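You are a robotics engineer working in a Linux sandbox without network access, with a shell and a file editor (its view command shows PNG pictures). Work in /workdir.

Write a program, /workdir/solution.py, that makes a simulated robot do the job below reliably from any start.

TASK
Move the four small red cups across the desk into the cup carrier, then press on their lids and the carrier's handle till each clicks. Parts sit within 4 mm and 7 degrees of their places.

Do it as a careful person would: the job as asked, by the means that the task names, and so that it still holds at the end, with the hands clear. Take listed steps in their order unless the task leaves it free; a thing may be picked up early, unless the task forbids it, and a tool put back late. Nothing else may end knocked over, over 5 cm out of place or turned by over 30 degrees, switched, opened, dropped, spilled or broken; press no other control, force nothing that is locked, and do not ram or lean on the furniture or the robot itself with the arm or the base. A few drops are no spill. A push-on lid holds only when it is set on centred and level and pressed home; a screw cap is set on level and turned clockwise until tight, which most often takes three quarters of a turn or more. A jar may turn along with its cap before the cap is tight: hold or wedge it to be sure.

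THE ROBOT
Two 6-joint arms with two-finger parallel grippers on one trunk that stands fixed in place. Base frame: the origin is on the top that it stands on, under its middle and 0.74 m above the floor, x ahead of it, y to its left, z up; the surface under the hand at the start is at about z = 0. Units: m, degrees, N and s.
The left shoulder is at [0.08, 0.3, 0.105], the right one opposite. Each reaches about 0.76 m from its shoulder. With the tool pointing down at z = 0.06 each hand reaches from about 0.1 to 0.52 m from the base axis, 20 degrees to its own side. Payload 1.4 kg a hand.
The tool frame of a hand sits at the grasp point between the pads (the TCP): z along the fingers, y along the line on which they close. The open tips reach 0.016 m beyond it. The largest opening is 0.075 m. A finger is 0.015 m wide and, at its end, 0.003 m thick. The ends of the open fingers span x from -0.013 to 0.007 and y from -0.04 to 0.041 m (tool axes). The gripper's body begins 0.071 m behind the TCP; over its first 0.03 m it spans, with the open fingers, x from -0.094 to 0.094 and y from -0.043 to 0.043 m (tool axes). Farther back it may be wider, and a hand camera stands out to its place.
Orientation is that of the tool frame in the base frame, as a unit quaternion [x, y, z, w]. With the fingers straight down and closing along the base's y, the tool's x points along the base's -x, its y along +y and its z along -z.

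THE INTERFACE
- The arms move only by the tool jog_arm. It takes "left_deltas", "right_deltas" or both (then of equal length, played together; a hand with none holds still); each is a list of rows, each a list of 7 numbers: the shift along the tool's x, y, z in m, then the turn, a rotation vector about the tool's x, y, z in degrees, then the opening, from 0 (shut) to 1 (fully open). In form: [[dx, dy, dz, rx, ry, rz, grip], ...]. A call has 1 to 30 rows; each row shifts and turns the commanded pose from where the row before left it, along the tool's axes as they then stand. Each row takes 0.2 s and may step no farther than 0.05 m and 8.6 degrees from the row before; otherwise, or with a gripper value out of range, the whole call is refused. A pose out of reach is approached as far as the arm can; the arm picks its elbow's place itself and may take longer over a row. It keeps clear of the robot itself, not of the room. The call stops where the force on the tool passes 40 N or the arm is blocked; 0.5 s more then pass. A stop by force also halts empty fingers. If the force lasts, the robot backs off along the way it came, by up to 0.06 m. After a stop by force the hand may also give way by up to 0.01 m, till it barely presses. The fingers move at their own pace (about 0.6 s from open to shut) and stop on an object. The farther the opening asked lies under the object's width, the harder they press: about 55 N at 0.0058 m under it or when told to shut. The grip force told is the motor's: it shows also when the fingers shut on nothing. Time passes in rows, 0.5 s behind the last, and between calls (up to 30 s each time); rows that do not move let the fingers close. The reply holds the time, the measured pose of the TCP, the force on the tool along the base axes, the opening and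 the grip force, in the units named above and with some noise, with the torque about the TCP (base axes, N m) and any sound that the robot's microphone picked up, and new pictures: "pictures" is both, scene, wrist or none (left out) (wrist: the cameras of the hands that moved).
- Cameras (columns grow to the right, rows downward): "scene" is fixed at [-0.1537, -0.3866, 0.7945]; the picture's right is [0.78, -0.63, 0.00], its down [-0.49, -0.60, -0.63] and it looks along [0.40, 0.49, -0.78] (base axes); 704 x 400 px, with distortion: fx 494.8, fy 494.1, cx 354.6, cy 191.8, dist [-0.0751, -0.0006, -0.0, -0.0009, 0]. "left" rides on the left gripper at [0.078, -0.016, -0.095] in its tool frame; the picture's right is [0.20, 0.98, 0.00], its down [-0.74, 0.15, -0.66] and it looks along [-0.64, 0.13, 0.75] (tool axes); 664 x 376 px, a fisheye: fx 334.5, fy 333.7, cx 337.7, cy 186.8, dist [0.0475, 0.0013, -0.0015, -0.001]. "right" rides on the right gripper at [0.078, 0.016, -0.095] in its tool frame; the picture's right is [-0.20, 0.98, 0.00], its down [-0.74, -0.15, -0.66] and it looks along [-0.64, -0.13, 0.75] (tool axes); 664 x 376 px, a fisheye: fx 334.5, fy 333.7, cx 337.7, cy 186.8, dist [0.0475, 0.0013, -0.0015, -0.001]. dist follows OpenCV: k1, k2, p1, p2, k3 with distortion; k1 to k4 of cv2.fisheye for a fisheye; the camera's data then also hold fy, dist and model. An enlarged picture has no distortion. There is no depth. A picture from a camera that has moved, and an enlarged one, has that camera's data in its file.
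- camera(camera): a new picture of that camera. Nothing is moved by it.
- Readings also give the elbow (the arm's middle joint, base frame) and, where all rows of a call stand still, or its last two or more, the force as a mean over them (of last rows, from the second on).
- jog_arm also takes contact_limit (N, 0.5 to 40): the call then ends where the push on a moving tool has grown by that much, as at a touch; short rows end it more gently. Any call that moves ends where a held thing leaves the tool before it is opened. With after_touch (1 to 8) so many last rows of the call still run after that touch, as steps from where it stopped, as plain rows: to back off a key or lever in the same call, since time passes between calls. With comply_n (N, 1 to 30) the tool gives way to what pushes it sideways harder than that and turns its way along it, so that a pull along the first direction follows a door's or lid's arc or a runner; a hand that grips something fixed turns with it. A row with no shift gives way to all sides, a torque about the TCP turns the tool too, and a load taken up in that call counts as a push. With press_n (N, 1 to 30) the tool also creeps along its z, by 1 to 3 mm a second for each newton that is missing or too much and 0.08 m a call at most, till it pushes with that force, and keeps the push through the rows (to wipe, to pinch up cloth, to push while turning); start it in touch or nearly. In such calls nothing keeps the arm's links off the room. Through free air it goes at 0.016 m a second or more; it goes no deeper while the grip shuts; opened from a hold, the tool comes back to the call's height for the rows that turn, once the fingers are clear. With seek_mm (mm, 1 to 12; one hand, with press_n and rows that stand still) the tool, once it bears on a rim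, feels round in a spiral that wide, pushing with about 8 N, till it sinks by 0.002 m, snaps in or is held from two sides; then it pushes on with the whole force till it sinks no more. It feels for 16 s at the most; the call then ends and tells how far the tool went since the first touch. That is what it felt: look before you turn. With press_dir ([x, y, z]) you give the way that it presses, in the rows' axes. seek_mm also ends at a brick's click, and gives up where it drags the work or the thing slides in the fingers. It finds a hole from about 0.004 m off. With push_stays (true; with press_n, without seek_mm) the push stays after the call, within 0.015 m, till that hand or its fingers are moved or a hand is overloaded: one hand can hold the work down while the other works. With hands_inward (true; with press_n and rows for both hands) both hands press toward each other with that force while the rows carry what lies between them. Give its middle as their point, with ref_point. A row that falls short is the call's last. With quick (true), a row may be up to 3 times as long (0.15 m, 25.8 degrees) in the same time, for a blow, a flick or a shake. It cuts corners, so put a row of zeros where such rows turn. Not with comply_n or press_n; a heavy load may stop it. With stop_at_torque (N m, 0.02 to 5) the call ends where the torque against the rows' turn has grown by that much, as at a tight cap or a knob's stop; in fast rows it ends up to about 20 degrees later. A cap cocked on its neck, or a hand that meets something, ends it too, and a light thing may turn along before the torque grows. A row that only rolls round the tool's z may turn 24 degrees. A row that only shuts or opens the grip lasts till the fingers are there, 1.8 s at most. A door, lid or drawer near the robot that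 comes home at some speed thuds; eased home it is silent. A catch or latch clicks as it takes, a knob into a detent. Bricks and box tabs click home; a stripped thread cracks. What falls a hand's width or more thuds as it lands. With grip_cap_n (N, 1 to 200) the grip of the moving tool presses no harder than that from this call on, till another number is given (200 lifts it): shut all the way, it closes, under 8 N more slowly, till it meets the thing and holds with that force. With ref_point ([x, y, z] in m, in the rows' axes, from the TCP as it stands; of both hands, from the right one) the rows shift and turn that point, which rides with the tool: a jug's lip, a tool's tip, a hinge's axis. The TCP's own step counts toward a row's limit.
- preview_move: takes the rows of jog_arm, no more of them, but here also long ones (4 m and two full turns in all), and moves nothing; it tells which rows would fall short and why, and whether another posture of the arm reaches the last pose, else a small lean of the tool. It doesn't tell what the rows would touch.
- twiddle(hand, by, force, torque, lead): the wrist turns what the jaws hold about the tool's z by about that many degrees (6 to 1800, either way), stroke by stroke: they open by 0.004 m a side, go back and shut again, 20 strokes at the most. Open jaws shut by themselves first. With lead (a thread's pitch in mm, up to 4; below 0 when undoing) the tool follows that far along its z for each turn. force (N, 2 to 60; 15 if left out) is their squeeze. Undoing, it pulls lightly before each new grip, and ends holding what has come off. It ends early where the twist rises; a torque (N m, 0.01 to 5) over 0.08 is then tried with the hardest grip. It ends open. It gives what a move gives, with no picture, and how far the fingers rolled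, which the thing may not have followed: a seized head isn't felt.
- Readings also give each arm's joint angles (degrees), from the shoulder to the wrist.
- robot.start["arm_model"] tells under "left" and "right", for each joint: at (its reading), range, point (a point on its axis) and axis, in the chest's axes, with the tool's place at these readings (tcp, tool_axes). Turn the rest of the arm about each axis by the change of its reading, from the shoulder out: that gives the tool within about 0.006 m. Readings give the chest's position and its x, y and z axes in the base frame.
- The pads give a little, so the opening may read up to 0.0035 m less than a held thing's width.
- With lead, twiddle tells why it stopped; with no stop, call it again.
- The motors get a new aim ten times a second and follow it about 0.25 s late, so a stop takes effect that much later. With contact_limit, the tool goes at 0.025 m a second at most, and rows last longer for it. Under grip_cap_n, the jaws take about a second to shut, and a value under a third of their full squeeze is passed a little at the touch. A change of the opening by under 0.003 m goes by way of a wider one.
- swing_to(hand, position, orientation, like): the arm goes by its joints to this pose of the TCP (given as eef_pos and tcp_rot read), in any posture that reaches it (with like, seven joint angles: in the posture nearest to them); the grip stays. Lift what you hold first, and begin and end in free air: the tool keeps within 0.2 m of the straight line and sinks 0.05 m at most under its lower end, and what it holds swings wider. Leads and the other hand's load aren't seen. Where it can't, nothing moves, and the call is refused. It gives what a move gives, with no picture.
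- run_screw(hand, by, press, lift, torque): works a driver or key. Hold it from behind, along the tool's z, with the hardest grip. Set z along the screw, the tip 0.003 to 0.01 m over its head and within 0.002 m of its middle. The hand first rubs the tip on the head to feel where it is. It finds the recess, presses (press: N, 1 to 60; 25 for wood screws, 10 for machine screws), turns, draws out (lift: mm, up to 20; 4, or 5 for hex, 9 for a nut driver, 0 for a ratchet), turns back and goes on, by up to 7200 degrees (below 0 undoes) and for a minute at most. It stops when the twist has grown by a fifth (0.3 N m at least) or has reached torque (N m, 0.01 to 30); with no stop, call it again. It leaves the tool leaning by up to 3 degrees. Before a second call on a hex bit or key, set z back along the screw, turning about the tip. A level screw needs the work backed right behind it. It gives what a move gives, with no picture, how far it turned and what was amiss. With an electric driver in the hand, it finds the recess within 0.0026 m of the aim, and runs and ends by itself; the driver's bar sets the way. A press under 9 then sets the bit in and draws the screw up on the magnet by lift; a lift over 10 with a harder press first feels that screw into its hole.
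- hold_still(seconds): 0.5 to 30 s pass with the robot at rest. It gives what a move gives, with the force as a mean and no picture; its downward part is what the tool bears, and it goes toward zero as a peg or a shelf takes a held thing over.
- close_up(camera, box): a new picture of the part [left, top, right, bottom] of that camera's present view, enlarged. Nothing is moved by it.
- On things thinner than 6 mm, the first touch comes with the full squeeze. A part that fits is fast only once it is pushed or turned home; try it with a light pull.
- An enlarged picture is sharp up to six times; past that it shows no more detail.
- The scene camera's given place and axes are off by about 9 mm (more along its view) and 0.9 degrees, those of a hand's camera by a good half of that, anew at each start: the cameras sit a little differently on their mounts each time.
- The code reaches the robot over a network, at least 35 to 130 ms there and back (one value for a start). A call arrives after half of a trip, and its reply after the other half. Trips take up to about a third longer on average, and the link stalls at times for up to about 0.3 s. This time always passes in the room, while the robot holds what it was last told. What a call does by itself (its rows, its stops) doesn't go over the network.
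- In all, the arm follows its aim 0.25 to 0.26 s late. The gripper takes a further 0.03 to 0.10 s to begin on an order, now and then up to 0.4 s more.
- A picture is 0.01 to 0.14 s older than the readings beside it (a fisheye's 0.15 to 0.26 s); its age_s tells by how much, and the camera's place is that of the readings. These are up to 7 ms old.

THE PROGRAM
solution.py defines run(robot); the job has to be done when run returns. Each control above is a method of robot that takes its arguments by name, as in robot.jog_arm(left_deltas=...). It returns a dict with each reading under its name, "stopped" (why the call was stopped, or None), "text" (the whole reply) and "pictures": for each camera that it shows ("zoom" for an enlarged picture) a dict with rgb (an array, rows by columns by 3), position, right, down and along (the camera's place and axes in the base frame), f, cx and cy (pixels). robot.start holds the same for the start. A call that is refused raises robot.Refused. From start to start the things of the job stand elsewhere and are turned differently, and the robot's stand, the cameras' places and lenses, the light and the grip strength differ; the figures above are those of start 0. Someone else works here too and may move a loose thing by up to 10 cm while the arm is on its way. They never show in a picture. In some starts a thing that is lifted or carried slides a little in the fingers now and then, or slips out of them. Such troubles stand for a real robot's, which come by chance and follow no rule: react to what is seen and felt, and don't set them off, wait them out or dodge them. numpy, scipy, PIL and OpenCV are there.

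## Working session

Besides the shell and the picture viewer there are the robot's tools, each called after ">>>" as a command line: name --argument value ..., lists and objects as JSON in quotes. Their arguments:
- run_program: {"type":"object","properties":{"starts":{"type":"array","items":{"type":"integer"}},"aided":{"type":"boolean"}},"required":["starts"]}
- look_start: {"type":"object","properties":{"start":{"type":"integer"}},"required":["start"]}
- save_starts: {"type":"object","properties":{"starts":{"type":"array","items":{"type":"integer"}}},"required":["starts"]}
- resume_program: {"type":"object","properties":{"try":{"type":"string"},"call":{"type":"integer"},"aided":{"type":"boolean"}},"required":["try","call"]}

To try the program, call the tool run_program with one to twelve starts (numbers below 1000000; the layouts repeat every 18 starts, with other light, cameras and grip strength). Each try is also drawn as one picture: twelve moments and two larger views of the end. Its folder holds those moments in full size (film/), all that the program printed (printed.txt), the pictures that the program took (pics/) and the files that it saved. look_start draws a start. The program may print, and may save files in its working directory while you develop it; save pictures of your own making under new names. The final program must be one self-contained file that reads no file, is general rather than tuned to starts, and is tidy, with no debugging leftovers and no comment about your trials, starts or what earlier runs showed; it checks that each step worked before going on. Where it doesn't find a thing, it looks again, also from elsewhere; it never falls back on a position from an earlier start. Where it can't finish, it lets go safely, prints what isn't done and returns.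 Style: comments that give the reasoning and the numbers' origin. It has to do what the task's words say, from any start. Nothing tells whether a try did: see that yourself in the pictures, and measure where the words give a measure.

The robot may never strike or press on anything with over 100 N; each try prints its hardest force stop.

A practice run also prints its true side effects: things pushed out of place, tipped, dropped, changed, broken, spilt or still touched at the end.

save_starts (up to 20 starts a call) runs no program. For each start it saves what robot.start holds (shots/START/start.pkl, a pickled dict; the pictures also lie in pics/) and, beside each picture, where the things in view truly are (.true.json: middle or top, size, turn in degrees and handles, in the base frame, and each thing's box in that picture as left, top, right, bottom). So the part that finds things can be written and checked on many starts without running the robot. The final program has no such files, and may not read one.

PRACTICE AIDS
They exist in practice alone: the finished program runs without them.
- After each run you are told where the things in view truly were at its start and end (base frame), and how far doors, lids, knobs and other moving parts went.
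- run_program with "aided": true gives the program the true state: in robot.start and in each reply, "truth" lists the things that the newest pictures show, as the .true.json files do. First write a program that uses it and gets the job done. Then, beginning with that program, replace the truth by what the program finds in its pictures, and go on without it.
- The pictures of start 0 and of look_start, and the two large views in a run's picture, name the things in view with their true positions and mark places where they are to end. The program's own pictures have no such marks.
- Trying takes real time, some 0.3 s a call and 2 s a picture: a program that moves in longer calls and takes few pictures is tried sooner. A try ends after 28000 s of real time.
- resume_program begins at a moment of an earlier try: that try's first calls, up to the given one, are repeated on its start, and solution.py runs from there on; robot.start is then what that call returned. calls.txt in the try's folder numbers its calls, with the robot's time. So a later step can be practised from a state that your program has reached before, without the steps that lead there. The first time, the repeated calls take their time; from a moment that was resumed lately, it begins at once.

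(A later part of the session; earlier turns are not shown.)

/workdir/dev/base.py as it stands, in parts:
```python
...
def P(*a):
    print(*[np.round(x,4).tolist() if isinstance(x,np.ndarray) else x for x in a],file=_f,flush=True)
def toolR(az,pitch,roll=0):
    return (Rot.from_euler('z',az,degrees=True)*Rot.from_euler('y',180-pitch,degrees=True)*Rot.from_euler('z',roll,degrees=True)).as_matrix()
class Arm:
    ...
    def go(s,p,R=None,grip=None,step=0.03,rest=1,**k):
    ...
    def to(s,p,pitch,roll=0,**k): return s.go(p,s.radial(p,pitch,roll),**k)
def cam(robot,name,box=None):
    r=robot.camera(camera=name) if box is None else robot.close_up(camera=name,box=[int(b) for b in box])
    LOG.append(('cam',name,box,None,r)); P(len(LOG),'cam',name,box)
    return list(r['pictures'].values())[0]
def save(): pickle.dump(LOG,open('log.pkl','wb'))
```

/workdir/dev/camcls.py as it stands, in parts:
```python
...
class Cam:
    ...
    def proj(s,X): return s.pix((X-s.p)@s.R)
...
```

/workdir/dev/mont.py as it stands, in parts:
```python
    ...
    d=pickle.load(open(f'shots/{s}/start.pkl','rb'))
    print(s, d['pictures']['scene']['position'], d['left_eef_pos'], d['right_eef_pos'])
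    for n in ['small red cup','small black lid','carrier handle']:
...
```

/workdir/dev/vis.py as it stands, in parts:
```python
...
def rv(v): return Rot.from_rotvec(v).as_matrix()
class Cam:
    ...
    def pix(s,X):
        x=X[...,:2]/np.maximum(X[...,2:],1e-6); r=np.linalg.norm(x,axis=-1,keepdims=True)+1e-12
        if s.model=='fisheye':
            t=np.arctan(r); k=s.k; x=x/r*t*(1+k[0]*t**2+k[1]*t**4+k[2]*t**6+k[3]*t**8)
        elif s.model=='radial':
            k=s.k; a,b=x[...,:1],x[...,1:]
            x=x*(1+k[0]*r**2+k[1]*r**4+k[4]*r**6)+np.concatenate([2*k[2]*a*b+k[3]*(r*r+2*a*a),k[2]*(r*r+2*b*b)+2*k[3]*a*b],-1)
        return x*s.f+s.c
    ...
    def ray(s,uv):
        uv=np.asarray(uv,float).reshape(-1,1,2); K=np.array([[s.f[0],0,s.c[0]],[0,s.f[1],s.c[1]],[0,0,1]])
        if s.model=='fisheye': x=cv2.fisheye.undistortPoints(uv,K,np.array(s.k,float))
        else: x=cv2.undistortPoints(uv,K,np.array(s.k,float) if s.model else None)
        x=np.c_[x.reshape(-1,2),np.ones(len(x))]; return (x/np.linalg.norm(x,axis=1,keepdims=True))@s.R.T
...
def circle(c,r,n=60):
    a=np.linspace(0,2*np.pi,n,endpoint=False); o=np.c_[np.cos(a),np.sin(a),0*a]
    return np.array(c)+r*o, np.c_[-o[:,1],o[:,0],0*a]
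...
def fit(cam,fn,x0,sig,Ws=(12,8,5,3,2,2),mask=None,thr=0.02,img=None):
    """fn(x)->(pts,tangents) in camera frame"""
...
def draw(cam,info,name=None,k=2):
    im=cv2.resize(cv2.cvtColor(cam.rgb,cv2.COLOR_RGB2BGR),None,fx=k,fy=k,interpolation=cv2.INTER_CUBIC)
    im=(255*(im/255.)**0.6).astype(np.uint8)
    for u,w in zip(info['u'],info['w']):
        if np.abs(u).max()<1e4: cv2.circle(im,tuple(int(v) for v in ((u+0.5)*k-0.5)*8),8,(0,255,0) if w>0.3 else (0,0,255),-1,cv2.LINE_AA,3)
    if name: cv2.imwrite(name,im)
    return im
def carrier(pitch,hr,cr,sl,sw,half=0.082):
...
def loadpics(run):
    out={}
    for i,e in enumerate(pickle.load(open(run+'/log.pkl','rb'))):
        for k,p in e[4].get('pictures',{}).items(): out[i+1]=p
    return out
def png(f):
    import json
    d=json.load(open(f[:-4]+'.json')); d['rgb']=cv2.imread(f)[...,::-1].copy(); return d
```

```bash
cd /workdir/dev; cat > f2.py <<'E'
from vis import *
import sys
np.set_printoptions(precision=1,suppress=True,linewidth=170)
a=cv2.imread('../runs/005_start13/pics/000_scene.png',0).astype(np.float32); b=cv2.imread('../runs/005_start13/pics/035_scene.png',0).astype(np.float32)
print('leaflet shift px',cv2.phaseCorrelate(a[60:150,500:590],b[60:150,500:590]))
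log=pickle.load(open('../runs/007_start10/log.pkl','rb'))
C=np.array([0.275,0.045,0.047]); P,T=carrier(0.0431,0.0243,0.016,0.008,0.0025)
prev=None
for e in log:
    if not e[4].get('pictures'): continue
    side=e[1]; cam=Cam(e[4]['pictures'][side]); p=np.array(e[4][side+'_eef_pos']); cp=e[5]
    def fn(x):
        R=rv(x[3:6]); return (P@R.T+C+x[:3]-cam.p)@cam.R, T@R.T@cam.R
    if prev!=side:
        best=None
        for dx in np.arange(-.012,.013,.006):
          for dy in np.arange(-.012,.013,.006):
            x,i=fit(cam,fn,np.r_[dx,dy,0,0,0,0],[.01]*3+[.05]*3,Ws=(15,12,8,5,3,2))
            if best is None or i['w'].sum()>best[0]: best=(i['w'].sum(),x)
        x=best[1]
        b=np.array([.06,.3 if side=='left' else -.3]); az=np.arctan2(cp[1]-b[1],cp[0]-b[0]); B=rv([0,0,az]); c0=cp.copy(); print(side,'cmd | read | true (rad,tan,z) | true-read | rot err')
    x,i=fit(cam,fn,x,[.01]*3+[.05]*3,Ws=(12,8,5,3,2,2)); prev=side
    R=rv(x[3:6]); true=R.T@(p-C-x[:3])+C
    print((cp-c0)@B*1e3,(p-c0)@B*1e3,(true-c0)@B*1e3,(true-p)@B*1e3,np.degrees(-x[3:6]@B),int(i['w'].sum()))
E
python3 f2.py | sed 's/  */ /g; s/\[ /[/g'
```

```text
leaflet shift px ((0.014722096795573236, 0.006100205685207527), 0.9946344090979776)
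left cmd | read | true (rad,tan,z) | true-read | rot err
[0. 0. 0.] [-1.8 -2.5 2.7] [-9.8 -6.9 5.3] [-7.9 -4.4 2.6] [-2.2 1.7 -1.1] 140
[2.5 -0. 0. ] [-1. -2. 1.3] [-5.8 -6.7 3.6] [-4.8 -4.7 2.3] [-2.2 0.9 -1.3] 139
[5. -0. 0.] [-0.9 -2.1 1.2] [-5.7 -6.8 3.6] [-4.8 -4.6 2.4] [-2.1 0.9 -1.2] 142
[7.5 -0. 0. ] [1.2 -1.9 1.9] [-4.1 -6.4 4.3] [-5.3 -4.5 2.4] [-2.1 0.9 -1.3] 136
[10. -0. 0.] [6. -1.9 1.9] [1.2 -6.5 4.5] [-4.8 -4.5 2.6] [-2.1 0.8 -1.3] 130
[12.5 -0. 0. ] [8.3 -2.2 1.4] [3.7 -6.6 3.8] [-4.6 -4.4 2.4] [-2.1 0.9 -1.2] 138
[15. -0. 0.] [11.9 -1.7 2. ] [7.5 -6.2 4.6] [-4.5 -4.5 2.6] [-2.1 0.8 -1.3] 142
[12.5 -0. 0. ] [12. -1.8 1.9] [7.7 -6.3 4.3] [-4.3 -4.5 2.4] [-2.1 0.9 -1.3] 138
[10. -0. 0.] [12. -1.6 2. ] [7.7 -6.3 4.3] [-4.3 -4.7 2.3] [-2.1 0.8 -1.3] 140
[7.5 -0. 0. ] [10.3 -1.6 1.1] [6.2 -6.1 3.7] [-4.1 -4.5 2.6] [-2.1 0.8 -1.3] 140
[5. -0. 0.] [6.9 -1.6 -2.7] [2.4 -6.2 -0.7] [-4.4 -4.6 2. ] [-2.1 1. -1.3] 134
[2.5 -0. 0. ] [3.7 -1.7 -4.5] [-0.8 -6.4 -2.6] [-4.5 -4.7 1.9] [-2.2 1. -1.2] 133
[0. 0. 0.] [0.4 -1.4 -4.9] [-3.8 -6.1 -2.9] [-4.2 -4.7 2. ] [-2.2 1. -1.2] 136
[0. 2.5 0. ] [0.3 0.5 -4.3] [-4.1 -4.2 -2.2] [-4.5 -4.7 2.1] [-2.1 1. -1.2] 139
[0. 5. 0.] [0.1 4.1 -4.2] [-4.2 -0.7 -1.9] [-4.3 -4.8 2.3] [-2.1 0.9 -1.2] 136
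[0. 7.5 0. ] [-0.2 5.8 -4.3] [-4.6 0.9 -2. ] [-4.4 -4.9 2.3] [-2.1 0.9 -1.2] 139
[0. 10. 0.] [-0.2 8.6 -4.4] [-4.5 3.9 -2.2] [-4.3 -4.7 2.2] [-2.1 0.9 -1.2] 139
[0. 12.5 0. ] [0.1 10.8 -4.4] [-4.3 5.7 -2. ] [-4.4 -5.1 2.4] [-2. 0.9 -1.2] 135
[0. 15. 0.] [-0.3 13.2 -4.5] [-4.5 8.4 -2.2] [-4.2 -4.8 2.3] [-2.1 0.8 -1.2] 132
[0. 12.5 0. ] [-0.3 12.8 -4.4] [-4.5 8.5 -2.1] [-4.2 -4.4 2.3] [-2.1 0.9 -1.1] 136
[0. 10. 0.] [-0. 11.4 -4.4] [-4.5 8.4 -2.3] [-4.5 -3. 2.1] [-2.1 0.9 -1. ] 135
[0. 7.5 0. ] [-0.2 10.4 -4.4] [-4.6 7.7 -2.1] [-4.4 -2.7 2.3] [-2. 0.9 -0.9] 136
[0. 5. 0.] [-0.2 7.9 -4.2] [-4.4 5.3 -1.9] [-4.2 -2.7 2.3] [-2.1 0.9 -1. ] 136
[0. 2.5 0. ] [-0.1 4.5 -4.4] [-4.5 1.4 -2.2] [-4.4 -3.1 2.2] [-2.1 0.9 -1. ] 131
[0. 0. 0.] [-0.1 2.8 -4. ] [-4.4 0. -1.9] [-4.3 -2.8 2.1] [-2.1 0.9 -1.1] 138
[0. 0. -2.5] [1.2 2. -4.2] [-3.4 -0.5 -2.1] [-4.5 -2.5 2.1] [-2.1 1. -1. ] 131
[0. 0. -5.] [1.1 1.9 -6.2] [-3.5 -0.8 -4. ] [-4.6 -2.7 2.2] [-2.2 1. -1. ] 134
[0. 0. -7.5] [0.6 2.1 -9.9] [-4.2 -0.7 -7.7] [-4.9 -2.8 2.2] [-2.1 1.1 -1. ] 141
[0. 0. -10.] [0.7 1.9 -12. ] [-4. -0.7 -9.7] [-4.7 -2.6 2.3] [-2.2 1. -1. ] 138
[0. 0. -12.5] [-0.2 1.9 -15.5] [-5. -0.7 -13.5] [-4.8 -2.6 2. ] [-2.1 1. -1. ] 144
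[0. 0. -15.] [0.1 1.1 -16.8] [-4.7 -1.2 -14.7] [-4.9 -2.2 2.1] [-2.2 1. -1. ] 138
[0. 0. -12.5] [0.2 1. -16.7] [-4.4 -1.4 -14.6] [-4.6 -2.4 2.1] [-2.2 1. -1. ] 135
[0. 0. -10.] [0.2 1. -16.6] [-4.4 -1.4 -14.6] [-4.6 -2.4 2. ] [-2.2 1. -1. ] 134
[0. 0. -7.5] [-0.7 0.2 -16.4] [-5.3 -2.4 -14.6] [-4.6 -2.5 1.8] [-2.1 0.9 -1. ] 133
[0. 0. -5.] [-1.4 0. -14.8] [-5.7 -2.6 -12.8] [-4.3 -2.7 2. ] [-2.2 0.9 -1. ] 139
[0. 0. -2.5] [-1.9 0.3 -12.5] [-6.1 -2.4 -10.6] [-4.2 -2.7 1.9] [-2.1 1. -0.9] 137
[0. 0. 0.] [-1.1 0.3 -9.4] [-5.3 -2.7 -7.5] [-4.2 -2.9 1.9] [-2.1 0.9 -1. ] 135
right cmd | read | true (rad,tan,z) | true-read | rot err
[0. 0. 0.] [-0.4 2.5 5.4] [-9. 2.1 2.4] [-8.6 -0.3 -3. ] [1.7 2.3 1.3] 130
[2.5 0. 0. ] [0.6 2.3 5.3] [-5.5 2.2 2.6] [-6.1 -0.1 -2.7] [1.7 1.7 1.3] 117
[5. 0. 0.] [0.9 2.2 3.1] [-5. 2.2 0.7] [-6. -0.1 -2.4] [1.7 1.7 1.3] 121
[7.5 0. 0. ] [1.8 2.1 0.6] [-4.4 2. -1.9] [-6.2 -0.1 -2.5] [1.8 1.8 1.3] 128
[10. 0. 0.] [3.8 1.7 0.7] [-2.2 1.7 -1.8] [-6. 0. -2.5] [1.7 1.7 1.3] 126
[12.5 0. 0. ] [7.4 1.4 1.1] [0.9 1.8 -1.7] [-6.4 0.3 -2.8] [1.7 1.8 1.3] 118
[15. 0. 0.] [10.6 1.5 0.9] [4.7 1.5 -1.7] [-5.9 0. -2.6] [1.7 1.7 1.3] 118
[12.5 0. 0. ] [10.6 1.6 1. ] [4.6 1.5 -1.7] [-6. -0.1 -2.7] [1.7 1.7 1.3] 111
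[10. 0. 0.] [10.4 2.2 1.5] [4.5 1.3 -1.1] [-5.9 -0.9 -2.6] [1.7 1.8 1.2] 112
[7.5 0. 0. ] [8.5 1.8 -1.3] [2.6 1.7 -4.2] [-5.9 -0.1 -2.9] [1.7 1.7 1.3] 118
[5. 0. 0.] [5.1 1.9 -6.6] [-0.7 1.5 -9.7] [-5.8 -0.4 -3.1] [1.7 1.8 1.3] 126
[2.5 0. 0. ] [2.2 2.1 -7.1] [-3.8 1.6 -10.4] [-6. -0.5 -3.3] [1.8 1.9 1.2] 133
[0. 0. 0.] [1. 2. -6.7] [-5. 1.8 -9.7] [-6. -0.2 -3. ] [1.8 1.8 1.2] 129
[0. 2.5 0. ] [0.9 3.3 -6.4] [-4.9 1.6 -9.6] [-5.8 -1.6 -3.2] [1.8 1.8 1.1] 124
[0. 5. 0.] [0.3 4.6 -6.1] [-5.2 2.9 -9.1] [-5.5 -1.7 -3. ] [1.7 1.8 1.1] 125
[0. 7.5 0. ] [-0.5 6.6 -7.2] [-6.5 4.8 -10.3] [-6. -1.9 -3.1] [1.7 1.9 1.2] 124
[0. 10. 0.] [-0.3 9. -7. ] [-6.4 7.1 -10.4] [-6.1 -1.9 -3.4] [1.7 1.8 1.1] 127
[0. 12.5 0. ] [-0.5 12.3 -7. ] [-6.5 10.7 -10.2] [-6. -1.6 -3.2] [1.7 1.9 1.2] 125
[0. 15. 0.] [-0.7 14.4 -6.8] [-6.7 12.5 -10.3] [-6.1 -2. -3.5] [1.7 1.9 1.2] 129
[0. 12.5 0. ] [-0.7 13.9 -6.8] [-6.7 12.6 -10.2] [-6.1 -1.3 -3.4] [1.7 1.9 1.2] 130
[0. 10. 0.] [-0.6 12.6 -7. ] [-6.8 12.6 -10.2] [-6.2 -0. -3.2] [1.6 1.8 1.3] 130
[0. 7.5 0. ] [-0.5 11.5 -7.2] [-6.6 12.2 -10.5] [-6.1 0.7 -3.3] [1.6 1.8 1.3] 123
[0. 5. 0.] [-0.5 8.3 -6.9] [-6.5 8.9 -10.1] [-6. 0.6 -3.2] [1.6 1.9 1.3] 121
[0. 2.5 0. ] [-0.6 5.5 -7.1] [-6.7 5.8 -10.2] [-6.1 0.3 -3.1] [1.6 1.8 1.3] 128
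[0. 0. 0.] [-0.6 2. -7. ] [-6.5 2.2 -10.3] [-6. 0.2 -3.3] [1.6 1.8 1.3] 130
[0. 0. -2.5] [-0.1 2. -7.2] [-6.1 2.3 -10.4] [-6.1 0.4 -3.2] [1.6 1.8 1.3] 130
[0. 0. -5.] [0.5 2. -8.5] [-5.5 2.2 -11.7] [-6.1 0.2 -3.2] [1.6 1.8 1.3] 127
[0. 0. -7.5] [-0. 2.1 -12.8] [-6.4 2.5 -16.1] [-6.4 0.4 -3.3] [1.6 1.9 1.3] 129
[0. 0. -10.] [-0.6 2. -16. ] [-6.7 2.1 -19.4] [-6.2 0.1 -3.4] [1.6 1.9 1.3] 127
[0. 0. -12.5] [-0.9 1.9 -19.3] [-7.3 2.1 -22.5] [-6.4 0.1 -3.2] [1.6 1.9 1.3] 125
[0. 0. -15.] [-0.4 1.8 -20.7] [-6.7 1.9 -23.8] [-6.2 0.1 -3.1] [1.6 1.8 1.3] 126
[0. 0. -12.5] [-0.5 1.7 -20.6] [-6.6 1.8 -23.8] [-6.2 0.1 -3.2] [1.6 1.7 1.3] 127
[0. 0. -10.] [-0.4 1.6 -20.4] [-6.6 1.7 -23.7] [-6.1 0.1 -3.3] [1.6 1.7 1.3] 122
[0. 0. -7.5] [-0.4 1.6 -20.3] [-6.5 1.7 -23.5] [-6.1 0.1 -3.2] [1.6 1.8 1.3] 126
[0. 0. -5.] [-0.7 1.5 -17.8] [-6.5 1.7 -21.2] [-5.7 0.1 -3.4] [1.6 1.7 1.3] 127
[0. 0. -2.5] [-0.7 1.6 -15.1] [-6.4 1.8 -18.4] [-5.8 0.2 -3.3] [1.6 1.6 1.3] 127
[0. 0. 0.] [-1.2 1.5 -14.7] [-7.3 1.8 -18.1] [-6.1 0.3 -3.4] [1.6 1.8 1.3] 127
```

```bash
cd /workdir; cat > dev/e5.py <<'E'
def run(robot):
  try:
    L=Arm(robot,'left'); R=Arm(robot,'right')
    L.to([0.36,0.3,0.17],15); L.to([0.25,0.25,0.22],30); L.to([0.15,0.15,0.24],42)
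    R.to([0.33,-0.25,0.15],5)
    p=np.array([0.29,-0.09,0.11])
    R.to(p,0)
    c=Cam(cam(robot,'left')); d=p-c.p; az=np.degrees(np.arctan2(d[1],d[0]))
    for yaw,g in [(az+90,1),(az+180,1),(az,1),(az,0)]:
        R.go(p,toolR(yaw,0),grip=g,rest=3); c=Cam(cam(robot,'left')); u=c.proj(p+[0,0,0.06])
        cam(robot,'left',[u[0]-120,max(0,u[1]-100),u[0]+120,u[1]+100])
  finally: save()
E
cat dev/base.py dev/camcls.py dev/e5.py > solution.py
```

```text
(no output)
```

>>> run_program --starts '[10]'

```text
start 10: the program ran to its end; ended at 19 s after 18 calls; force stops 0; side effects: none; picture: runs/008_start10/film.png
truly, at the start (base frame, m): small red cup middle [0.363, 0.294, 0.048], turned -102.0 degrees; small red cup middle [0.388, 0.192, 0.048], turned -120.0 degrees; small red cup middle [0.278, 0.241, 0.048], turned 58.0 degrees; small red cup middle [0.188, 0.304, 0.048], turned -12.0 degrees; small black lid middle [0.34, -0.1, 0.018], turned -90.0 degrees; small black lid middle [0.418, -0.202, 0.018], turned 97.0 degrees; small black lid middle [0.225, -0.103, 0.018], turned -90.0 degrees; small black lid middle [0.218, -0.196, 0.018], turned -90.0 degrees; carrier handle middle [0.415, 0.045, 0.071], turned -90.0 degrees; display module middle [0.38, -0.305, 0.022], turned -90.0 degrees; encoder knob middle [0.38, -0.38, 0.028], turned -90.0 degrees; driver module middle [0.31, -0.281, 0.024], turned -90.0 degrees; driver module middle [0.31, -0.334, 0.024], turned -90.0 degrees; driver module middle [0.31, -0.387, 0.024], turned -90.0 degrees; plug-in relay middle [0.24, -0.3, 0.033], turned -90.0 degrees; plug-in relay middle [0.24, -0.375, 0.033], turned -90.0 degrees
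truly, at the end (base frame, m): small red cup middle [0.363, 0.294, 0.048], turned -102.0 degrees; small red cup middle [0.388, 0.192, 0.048], turned -120.0 degrees; small red cup middle [0.278, 0.241, 0.048], turned 58.0 degrees; small red cup middle [0.188, 0.304, 0.048], turned -12.0 degrees; small black lid middle [0.34, -0.1, 0.018], turned -90.0 degrees; small black lid middle [0.418, -0.202, 0.018], turned 97.0 degrees; small black lid middle [0.225, -0.103, 0.018], turned -90.0 degrees; small black lid middle [0.218, -0.196, 0.018], turned -90.0 degrees; carrier handle middle [0.415, 0.045, 0.071], turned -90.0 degrees; cup carrier middle [0.275, 0.045, 0.029], turned -90.0 degrees; cup practice board middle [0.31, 0.06, 0.015], turned -90.0 degrees; driver module middle [0.31, -0.281, 0.024], turned -90.0 degrees; plug-in relay middle [0.24, -0.3, 0.033], turned -90.0 degrees; display module middle [0.38, -0.305, 0.022], turned -90.0 degrees; driver module middle [0.31, -0.334, 0.024], turned -90.0 degrees; plug-in relay middle [0.24, -0.375, 0.033], turned -90.0 degrees
```

```bash
cd /workdir/dev; grep -v ' cam ' ../runs/008_start10/log.txt | cut -c1-250 | tail -5; cat > f3.py <<'E'
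from vis import *
log=pickle.load(open('../runs/008_start10/log.pkl','rb'))
ims=[]
for e in log:
    if e[0]=='jog': r=e[4]
    elif e[2] is not None:
        cam=Cam(e[4]['pictures']['zoom']); p=np.array(r['right_eef_pos']); R=Rot.from_quat(r['right_tcp_rot']).as_matrix()
        k=1.6; im=cv2.resize(cam.rgb[...,::-1],None,fx=k,fy=k,interpolation=cv2.INTER_CUBIC); im=(255*(im/255.)**0.5).astype(np.uint8)
        v=(p-cam.p)@R; ax=0 if abs(v[0])<abs(v[1]) else 1
        for a in np.arange(-100,101,20):
            for z in np.arange(-160,21,20):
                X=np.zeros(3);X[ax]=a/1e3;X[2]=z/1e3; u=tuple((cam.proj(p+R@X)*k).astype(int)); cv2.circle(im,u,2,(0,0,255) if a and z else (0,255,0),-1)
                if z==20: cv2.putText(im,'xy'[ax]+str(a),u,0,0.35,(0,255,255))
                if a==100: cv2.putText(im,str(z),u,0,0.35,(0,255,255))
        ims.append(cv2.resize(im,(640,640)))
cv2.imwrite('a.png',np.vstack([np.hstack(ims[:2]),np.hstack(ims[2:])]))
E
python3 f3.py
```

```text
5 right 9.1 cmd [0.29, -0.09, 0.11] err [-4.3, -3.1, -0.7] F [-4.7, -5.0, -3.3] gap 0.075 0.1 None []
7 right 10.8 cmd [0.29, -0.09, 0.11] err [-3.7, -0.2, 0.6] F [-3.9, -2.4, -1.0] gap 0.075 0.0 None []
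10 right 15.4 cmd [0.29, -0.09, 0.11] err [-0.1, 0.3, -3.4] F [5.6, 4.5, 1.9] gap 0.075 0.1 None []
13 right 17.9 cmd [0.29, -0.09, 0.11] err [-2.5, 1.5, -2.2] F [3.0, 3.7, 2.5] gap 0.075 0.0 None ['right hand out of reach, approached as far as the arm can: row 8 (row 8: joint 6 at its end (1 is at the shoulder); short by 0.002 m and 3.0 degrees)']
16 right 19.0 cmd [0.29, -0.09, 0.11] err [-2.6, 1.8, -2.8] F [4.3, 5.2, 2.0] gap 0.0 39.0 None ['right hand out of reach, approached as far as the arm can: row 1 (row 1: joint 6 at its end (1 is at the shoulder); short by 0.001 m and 6.0 degrees)']
```

View /workdir/dev/a.png

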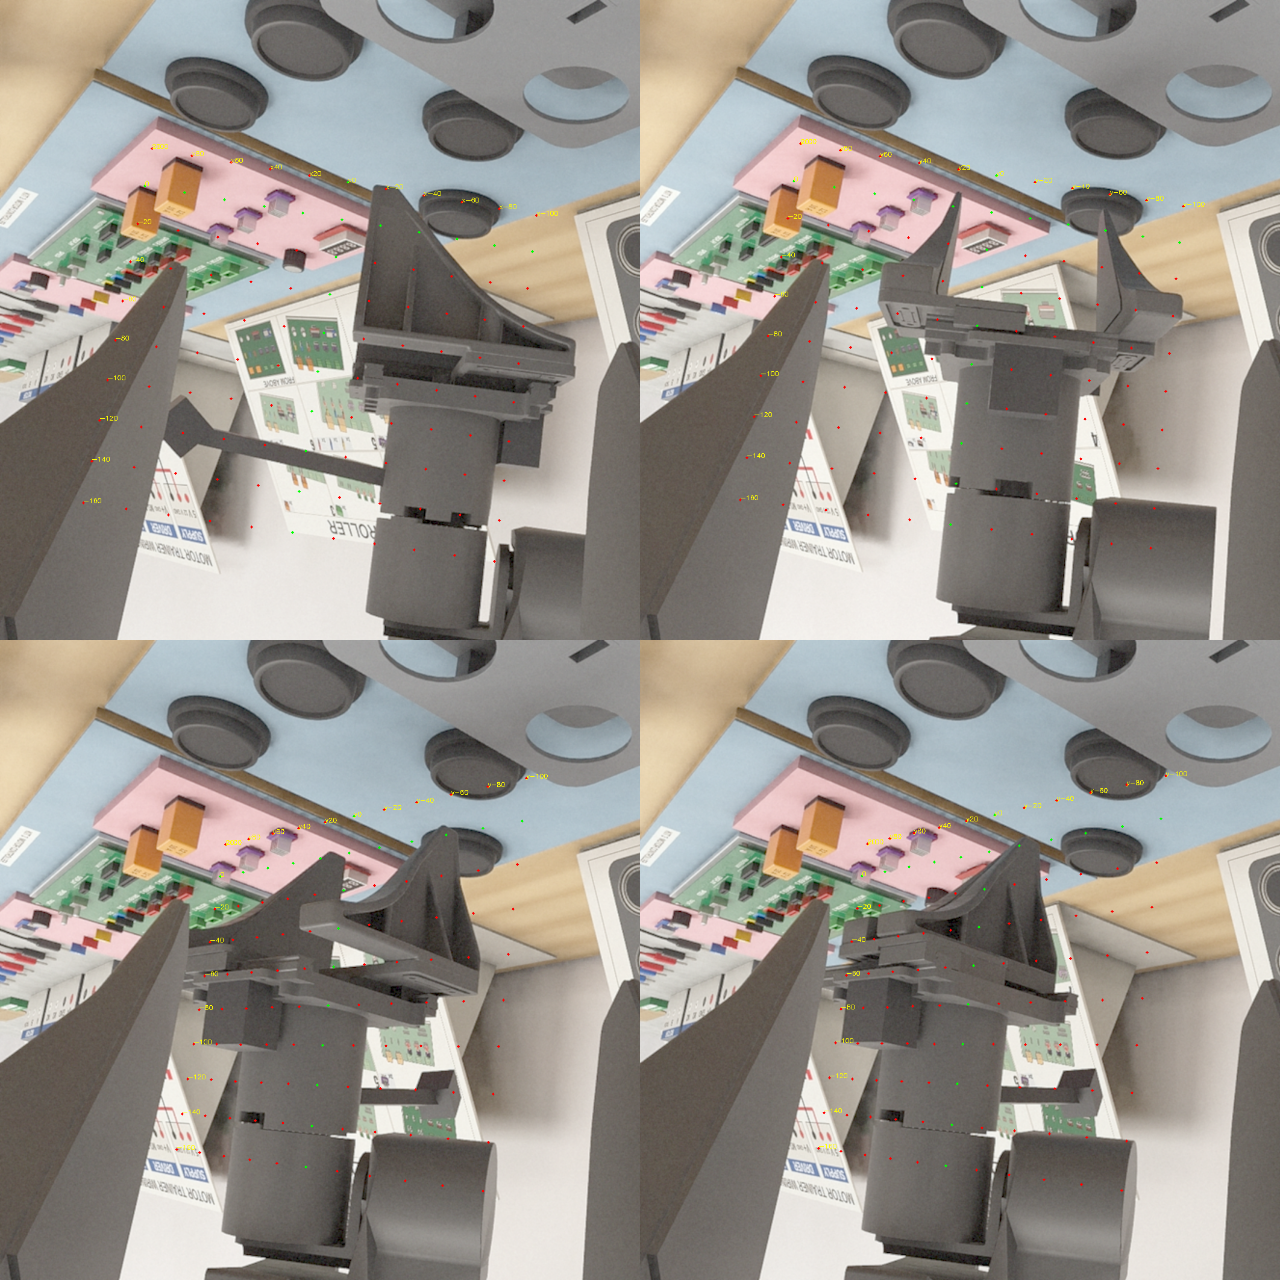

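```bash
cd /workdir/dev; cat > f4.py <<'E'
from vis import *
rows=[]
for side in ['left','right']:
    ims=[]
    for s in range(0,12):
        d=pickle.load(open(f'../shots/{s}/start.pkl','rb')); cam=Cam(d['pictures'][side]); p=np.array(d[side+'_eef_pos']); R=Rot.from_quat(d[side+'_tcp_rot']).as_matrix()
        im=cam.rgb[...,::-1].copy(); im=(255*(im/255.)**0.6).astype(np.uint8)
        for y in (-1,1):
            for X in ([0.007,0.0375*y,0.016],[0.007,0.0375*y,0],[0.007,0.0375*y,-0.02],[-0.013,0.0375*y,0.016]):
                cv2.circle(im,tuple(cam.proj(p+R@X).round().astype(int)),1,(0,255,0),-1)
        ims.append(im[90:250,170:510])
        if s<2: print(side,((cam.p-p)@R).round(4),Rot.from_matrix(R.T@cam.R).as_rotvec().round(4),cam.f,cam.c,cam.k)
    rows+=[np.hstack(ims[i:i+4]) for i in (0,4,8)]
cv2.imwrite('a.png',np.vstack(rows))
E
python3 f4.py
```

```text
left [ 0.0777 -0.0167 -0.0949] [-0.6002 -0.488   1.3034] [334.5 333.7] [337.7 186.8] [ 0.0475  0.0013 -0.0015 -0.001 ]
left [ 0.0787 -0.0164 -0.0949] [-0.5978 -0.4898  1.3038] [334.5 333.7] [337.7 186.8] [ 0.0475  0.0013 -0.0015 -0.001 ]
right [ 0.0775  0.016  -0.0952] [-0.5146 -0.6327  1.6903] [334.5 333.7] [337.7 186.8] [ 0.0475  0.0013 -0.0015 -0.001 ]
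right [ 0.0778  0.0161 -0.0949] [-0.5135 -0.6334  1.6892] [334.5 333.7] [337.7 186.8] [ 0.0475  0.0013 -0.0015 -0.001 ]
```

View /workdir/dev/a.png

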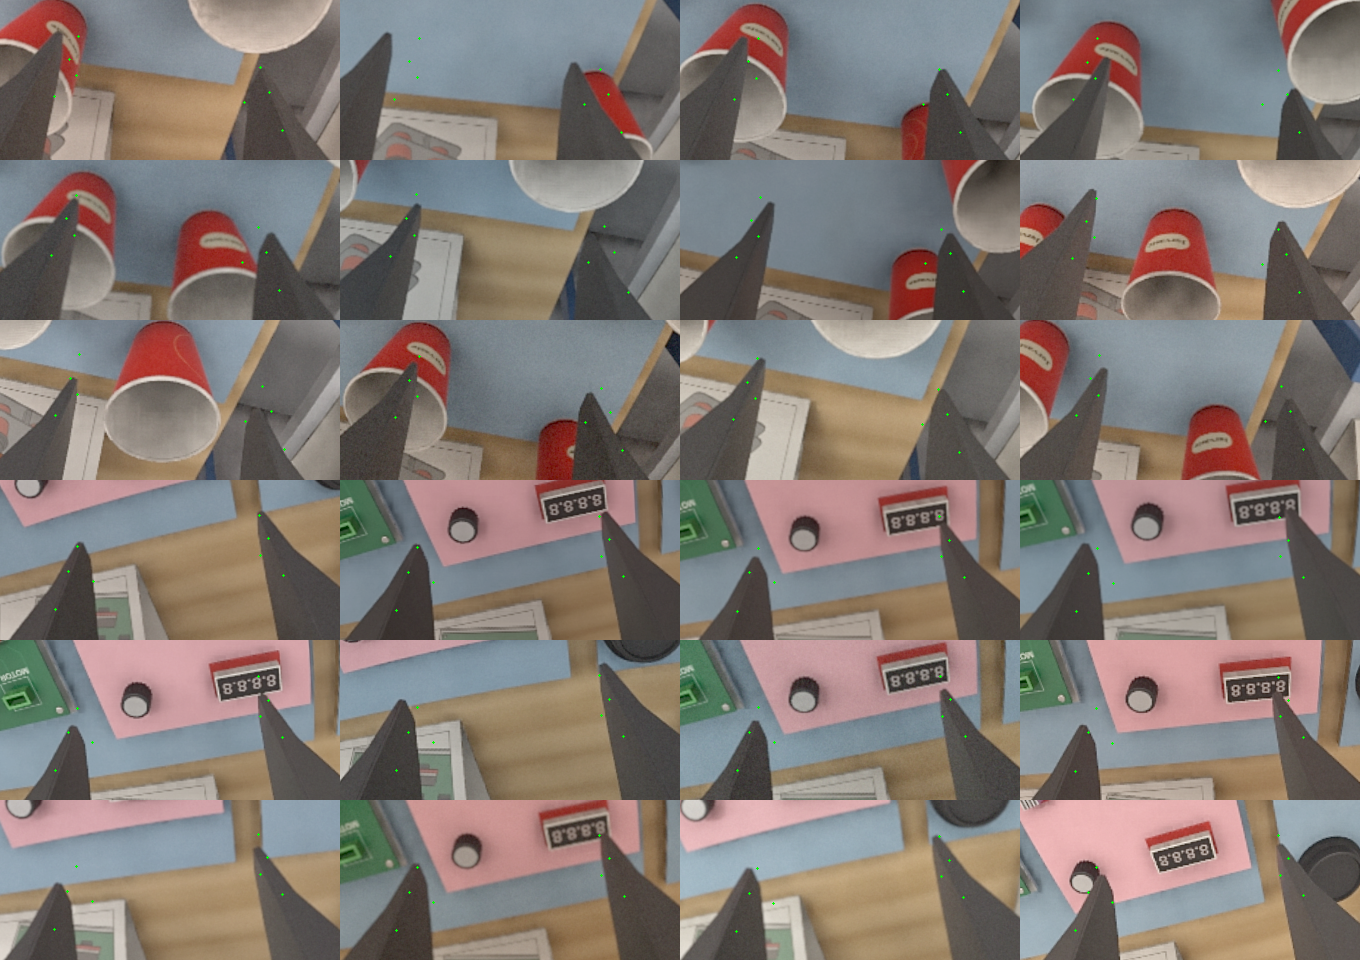

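```bash
cd /workdir/dev; cat > f5.py <<'E'
from vis import *
from scipy.optimize import least_squares
np.set_printoptions(precision=1,suppress=True,linewidth=170)
# finger outline: rear edge of the inner face (x(z)), outer front edge (t(z)), tip
ZS=np.array([16,13,8,0,-10,-20,-30,-40])/1e3
def finger(par,gap):
    xr=par[:8]; t=par[8:16]; xf=par[16]; y0=par[17]
    P=[];T=[]
    for s in (-1,1):
        a=np.c_[xr,s*(gap/2+y0+0*ZS),ZS]; b=np.c_[xf+0*ZS,s*(gap/2+t),ZS]
        for line in (a,b):
            for i in range(6):
                for f in ((0.5,) if i==0 else (0.17,0.5,0.83)):
                    P.append(line[i]+f*(line[i+1]-line[i])); T.append(line[i+1]-line[i])
        for f in (0.3,0.7):
            c=np.array([xf,s*(gap/2+y0),ZS[0]]); P.append(c+f*(b[0]-c)); T.append(b[0]-c)
    T=np.array(T); return np.array(P),T/np.linalg.norm(T,axis=1,keepdims=True)
par0=np.r_[-5,-8,-12,-19,-30,-42,-60,-90, 2.5,3,4,6,9.5,15,22,28, 4,0]/1e3
data=[]
for s in range(18):
    d=pickle.load(open(f'../shots/{s}/start.pkl','rb'))
    for side in ('left','right'):
        cam=Cam(d['pictures'][side]); p=np.array(d[side+'_eef_pos']); R=Rot.from_quat(d[side+'_tcp_rot']).as_matrix()
        data.append([cam,(cam.p-p)@R,R.T@cam.R,d[side+'_finger_gap'],None,side])
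def tocam(P,D,x): return (P-D[1]-x[:3])@(rv(x[3:])@D[2])
par=par0.copy()
for rnd in range(4):
    obs=[]
    for D in data:
        cam=D[0]; P,T=finger(par,D[3]); img=cv2.GaussianBlur(cam.rgb.astype(np.float32),(0,0),0.8)/100
        fn=lambda x:(tocam(P,D,x),T@(rv(x[3:])@D[2]))
        best=None
        for x0 in ([D[4]] if rnd>1 else [np.r_[a,b,0,0,0,0] for a in (-.007,0,.007) for b in (-.007,0,.007)]):
            x,i=fit(cam,fn,x0,[.005]*3+[.005]*3,Ws=(15,10,8,5,4),img=img,thr=0.05)
            x,i=fit(cam,lambda y:fn(y),x,[.005]*3+[.005]*3,Ws=(4,),img=img,thr=0.05)
            if best is None or i['w'].sum()>best[0]: best=(i['w'].sum(),x,i)
        D[4]=best[1]; i=best[2]; u=cam.pix(tocam(P,D,D[4])); tg=cam.pix(tocam(P+1e-4*T,D,D[4]))-u; tg/=np.linalg.norm(tg,axis=1,keepdims=True)
        obs.append((i['m'],np.c_[tg[:,1],-tg[:,0]],i['ok'],i))
    def res(v):
        P,_=finger(v[:18],0.0751); out=[(v[:18]-par0)/0.005,[v[17]/0.0003]]
        for k,(D,o) in enumerate(zip(data,obs)):
            x=v[18+6*k:24+6*k]; r=((D[0].pix(tocam(P,D,x))-o[0])*o[1]).sum(1)*o[2]
            out+=[np.arctan(r)/1.0,x[:3]/0.003,x[3:]/0.005]
        return np.concatenate(out)
    v=least_squares(res,np.r_[par,np.concatenate([D[4] for D in data])],x_scale=1e-3,max_nfev=8).x
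    par=v[:18]
    for k,D in enumerate(data): D[4]=v[18+6*k:24+6*k]
    print(par*1e3,[int(o[3]['w'].sum()) for o in obs])
X=np.array([D[4] for D in data]); print(X[:,:3].mean(0)*1e3,X[:,:3].std(0)*1e3,np.abs(X[:,:3]).max(0)*1e3,np.degrees(X[:,3:].std(0)))
for side in ('left','right'):
    print(side,np.mean([D[1] for D in data if D[5]==side],0)*1e4,np.mean([Rot.from_matrix(D[2]).as_rotvec() for D in data if D[5]==side],0)*1e4)
cv2.imwrite('a.png',np.vstack([np.hstack([draw(data[k][0],obs[k][3],k=3)[300:900,450:1600] for k in (j,)]) for j in (12,13)]))
E
python3 f5.py
```

```text
[ -7.   -9.6 -14.  -21.6 -27.5 -34.4 -72.  -90.    2.7   3.5   4.4   5.8   7.4  15.5  21.6  28.    5.6   0.4] [18, 25, 20, 30, 24, 26, 24, 24, 27, 29, 19, 24, 27, 28, 24, 24, 28, 24, 24, 27, 28, 27, 26, 26, 25, 26, 26, 25, 27, 26, 25, 27, 24, 23, 27, 28]
[ -7.1  -9.5 -14.2 -20.7 -27.1 -33.9 -65.6 -90.    2.5   3.1   4.    5.4   7.   13.6  21.7  28.    6.3   0.2] [26, 45, 46, 45, 38, 43, 40, 42, 40, 44, 34, 42, 42, 46, 41, 44, 41, 41, 44, 45, 39, 45, 44, 40, 43, 43, 42, 44, 44, 45, 45, 43, 37, 42, 42, 44]
[ -7.4  -9.7 -14.5 -21.  -27.5 -34.4 -60.9 -90.    2.6   3.2   4.1   5.5   7.2  10.7  21.8  28.    6.1   0.4] [26, 46, 48, 47, 41, 45, 40, 45, 42, 47, 36, 44, 45, 47, 43, 44, 41, 42, 45, 45, 42, 44, 44, 43, 44, 42, 42, 46, 45, 46, 45, 46, 38, 42, 44, 45]
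[ -7.2  -9.6 -14.3 -20.7 -27.3 -33.9 -55.9 -90.    2.4   2.9   3.8   5.2   7.   10.8  20.5  28.    6.5   0.2] [27, 50, 53, 52, 45, 49, 44, 48, 42, 52, 37, 48, 47, 50, 46, 47, 46, 45, 49, 49, 43, 49, 47, 47, 45, 47, 45, 49, 49, 52, 49, 50, 39, 45, 47, 49]
[-0.1  0.1  2.3] [4.4 3.5 4.8] [11.1 11.  10.7] [0.2 0.1 0.1]
left [ 778.2 -163.6 -947.6] [-5990.8 -4880.2 13041.8]
right [ 778.5  159.3 -949.7] [-5151.1 -6320.8 16899. ]
```

View /workdir/dev/a.png

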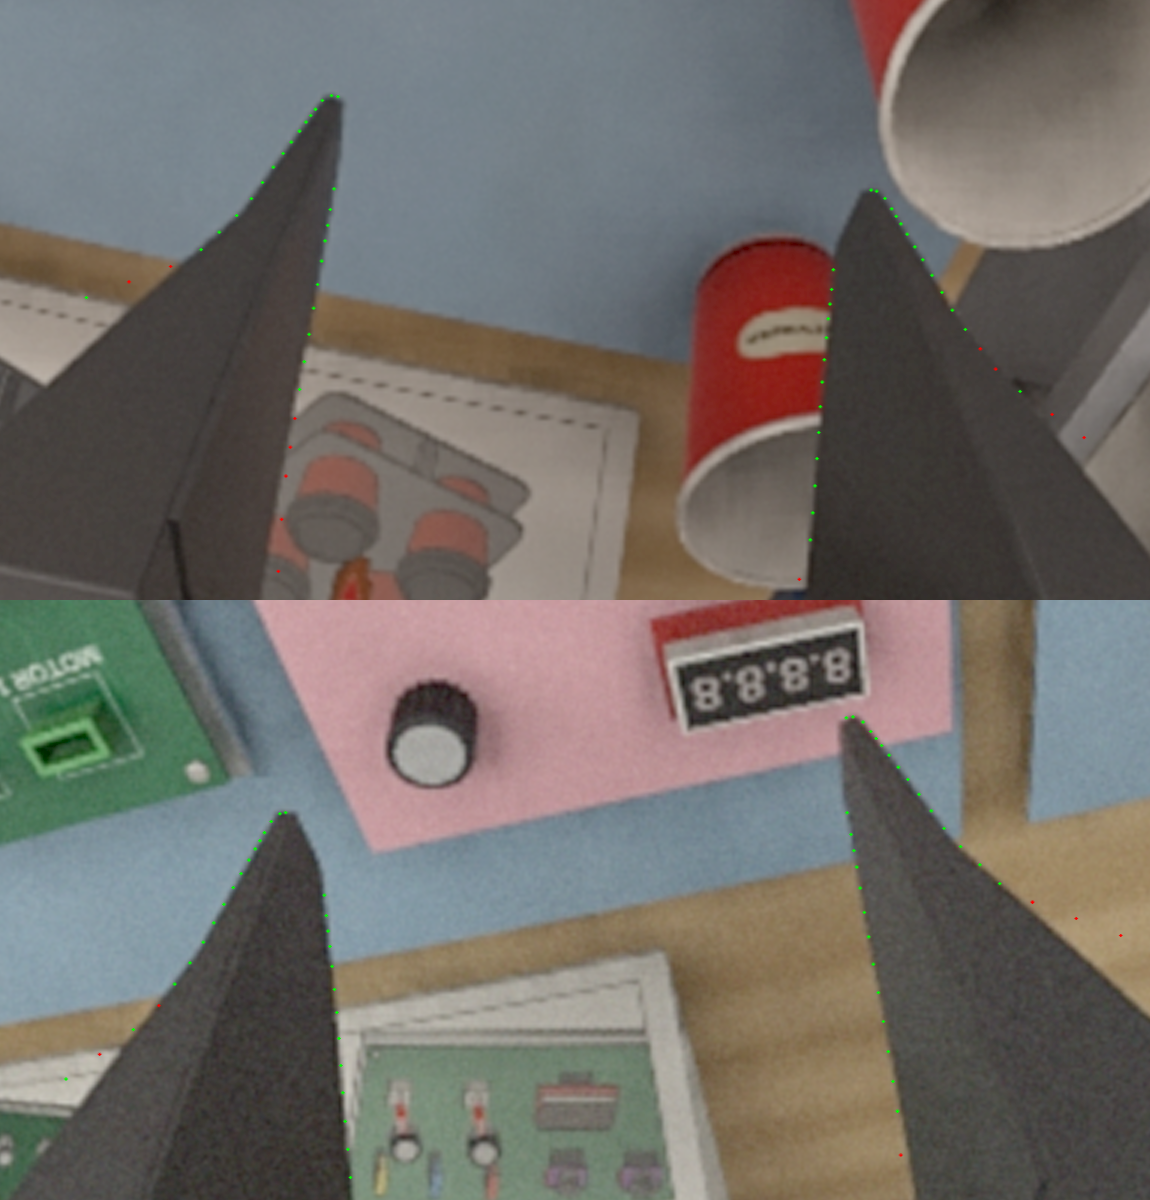

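```bash
cd /workdir/dev; cat > f6.py <<'E'
from vis import *
from scipy.optimize import least_squares
np.set_printoptions(precision=2,suppress=True,linewidth=170)
pics=loadpics('../runs/006_start13')
def ring(eye,R,z,a,n=90):
    P,T=circle([0,0,z],R,n); m=np.cross(T,P-eye); m/=np.linalg.norm(m,axis=1,keepdims=True)
    m*=np.sign(((P-[0,0,z])*m).sum(1))[:,None]
    return P+a*m,T
def cross_r(eye,P,z):
    return np.linalg.norm((eye+(P-eye)*((z-eye[2])/(P[:,2:]-eye[2])))[:,:2],axis=1)
def lid(eye,s):
    rings=[(s[0]-0.0005,0.0005,0.0005),(s[1],s[2],0.002),(s[3],s[4],0.002)]
    P=[];T=[];V=[]
    for i,r in enumerate(rings):
        p,t=ring(eye,*r); v=np.ones(len(p),bool)
        for j,o in enumerate(rings):
            if j!=i: v&=cross_r(eye,p,o[1])>o[0]+o[2]+0.0008
        P.append(p);T.append(t);V.append(v)
    return np.vstack(P),np.vstack(T),np.concatenate(V)
def cup(eye,s):
    p,t=ring(eye,s[0],0.076-s[1],s[1]); p2,t2=ring(eye,s[0],0.076-s[1],-s[1]); near=(p2[:,:2]@eye[:2]>0.3*0.028*np.linalg.norm(eye[:2]))
    P=[p,p2];T=[t,t2];V=[np.ones(len(p),bool),near]
    k=(s[2]-s[3])/0.074; rho=np.linalg.norm(eye[:2]); f0=np.arctan2(eye[1],eye[0]); d=np.arccos((s[3]+k*eye[2])/rho); z=np.linspace(0.006,0.062,20)
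    for f in (f0+d,f0-d):
        e=np.array([np.cos(f),np.sin(f),0]); P.append((s[3]+k*z)[:,None]*e+z[:,None]*[0,0,1]); T.append(np.tile(k*e+[0,0,1],(20,1))); V.append(np.ones(20,bool))
    p,t=circle([0,0,0],s[4],60); P.append(p);T.append(t);V.append(p[:,:2]@eye[:2]>0.6*s[4]*rho)
    return np.vstack(P),np.vstack(T),np.concatenate(V)
def calib(model,s0,ssig,items,out):
    xs=[];cams=[]
    for pic,C,uv,zc in items:
        cam=Cam(pic); cams.append(cam); C=np.array(C); d=cam.ray(uv)[0]; X=cam.p+d*np.linalg.norm(C+[0,0,zc]-cam.p); xs.append(np.r_[X-[0,0,zc],0,0])
    s=np.array(s0)
    def pts(cam,x,s):
        R=rv([x[3],x[4],0]); P,T,V=model((cam.p-x[:3])@R,s); return (P@R.T+x[:3]-cam.p)@cam.R,T@R.T@cam.R,V
    for rnd in range(5):
        obs=[]
        for k,cam in enumerate(cams):
            V=pts(cam,xs[k],s)[2]; img=cv2.GaussianBlur(cam.rgb.astype(np.float32),(0,0),0.8)/100
            xs[k],i=fit(cam,lambda x:[a[V] for a in pts(cam,x,s)[:2]],xs[k],[.02]*3+[.05]*2,Ws=(25,15,10,6,4) if rnd==0 else (5,3),img=img,thr=0.04)
            X,T,_=pts(cam,xs[k],s); tg=(cam.pix(X+1e-4*T)-cam.pix(X))[V]; tg/=np.linalg.norm(tg,axis=1,keepdims=True); obs.append((V,i,np.c_[tg[:,1],-tg[:,0]]))
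        n=len(s)
        def res(v):
            o=[(v[:n]-s0)/ssig]
            for k,(V,i,nn) in enumerate(obs):
                x=v[n+5*k:n+5*k+5]; o+=[np.arctan(((cams[k].pix(pts(cams[k],x,v[:n])[0][V])-i['m'])*nn).sum(1)*i['ok']*2),x[3:]/0.03]
            return np.concatenate(o)
        v=least_squares(res,np.r_[s,np.concatenate(xs)],x_scale=1e-3,max_nfev=10).x; s=v[:n]; xs=list(v[n:].reshape(-1,5))
    print(s*1e3)
    for x,o in zip(xs,obs): print('  ',x[:3]*1e3,np.degrees(x[3:]),np.sqrt(np.average(o[1]['r']**2,weights=o[1]['w'])).round(2),int(o[1]['w'].sum()),len(o[1]['w']))
    return [cv2.resize(draw(c,o[1])[:800,:800] if c.rgb.shape[1]<500 else draw(c,o[1])[:794,out:out+794],(480,480),interpolation=cv2.INTER_AREA) for c,o in zip(cams,obs)]
Z=lambda n:png(f'../runs/006_start13/pics/{n}_zoom.png')
S=lambda n:png(f'../runs/003_start13/pics/{n}_zoom.png')
a=calib(lid,np.array([31,28.5,4.5,23,13])/1e3,np.array([1e-6,1e-3,1e-3,1e-3,1e-3]),[(Z('004'),[.34,-.1,.01],(192,192),.007),(Z('008'),[.34,-.1,.01],(182,188),.007),(Z('017'),[.338,-.1,.092],(183,170),.007),(S('004'),[.34,-.1,.01],(390,112),.007),(S('004'),[.225,-.103,.01],(214,275),.007)],200)
b=calib(cup,np.array([27.2,1.2,26.5,19.5,19.5])/1e3,np.array([1e-3,1e-3,1e-3,1e-3,1e-3]),[(Z('023'),[.388,.192,.01],(220,255),.075),(S('005'),[.388,.192,.01],(481,131),.075),(S('005'),[.195,.21,.01],(220,260),.075),(S('002'),[.195,.21,.01],(88,40),.075)],200)
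cv2.imwrite('a.png',np.vstack([np.hstack(a[:3]),np.hstack([a[3],b[0],b[2]])]))
E
python3 f6.py
```

```text
[31.   28.54  4.28 23.9  13.16]
   [334.13 -97.03   6.93] [-0.14 -0.33] 0.21 4 72Traceback (most recent call last):
  File "/workdir/dev/f6.py", line 53, in <module>
    a=calib(lid,np.array([31,28.5,4.5,23,13])/1e3,np.array([1e-6,1e-3,1e-3,1e-3,1e-3]),[(Z('004'),[.34,-.1,.01],(192,192),.007),(Z('008'),[.34,-.1,.01],(182,188),.007),(Z('017'),[.338,-.1,.092],(183,170),.007),(S('004'),[.34,-.1,.01],(390,112),.007),(S('004'),[.225,-.103,.01],(214,275),.007)],200)
  File "/workdir/dev/f6.py", line 49, in calib
    for x,o in zip(xs,obs): print('  ',x[:3]*1e3,np.degrees(x[3:]),np.sqrt(np.average(o[1]['r']**2,weights=o[1]['w'])).round(2),int(o[1]['w'].sum()),len(o[1]['w']))
                                                                           ~~~~~~~~~~^^^^^^^^^^^^^^^^^^^^^^^^^^^^^^^^
    raise ZeroDivisionError(
        "Weights sum to zero, can't be normalized")
ZeroDivisionError: Weights sum to zero, can't be normalized
```

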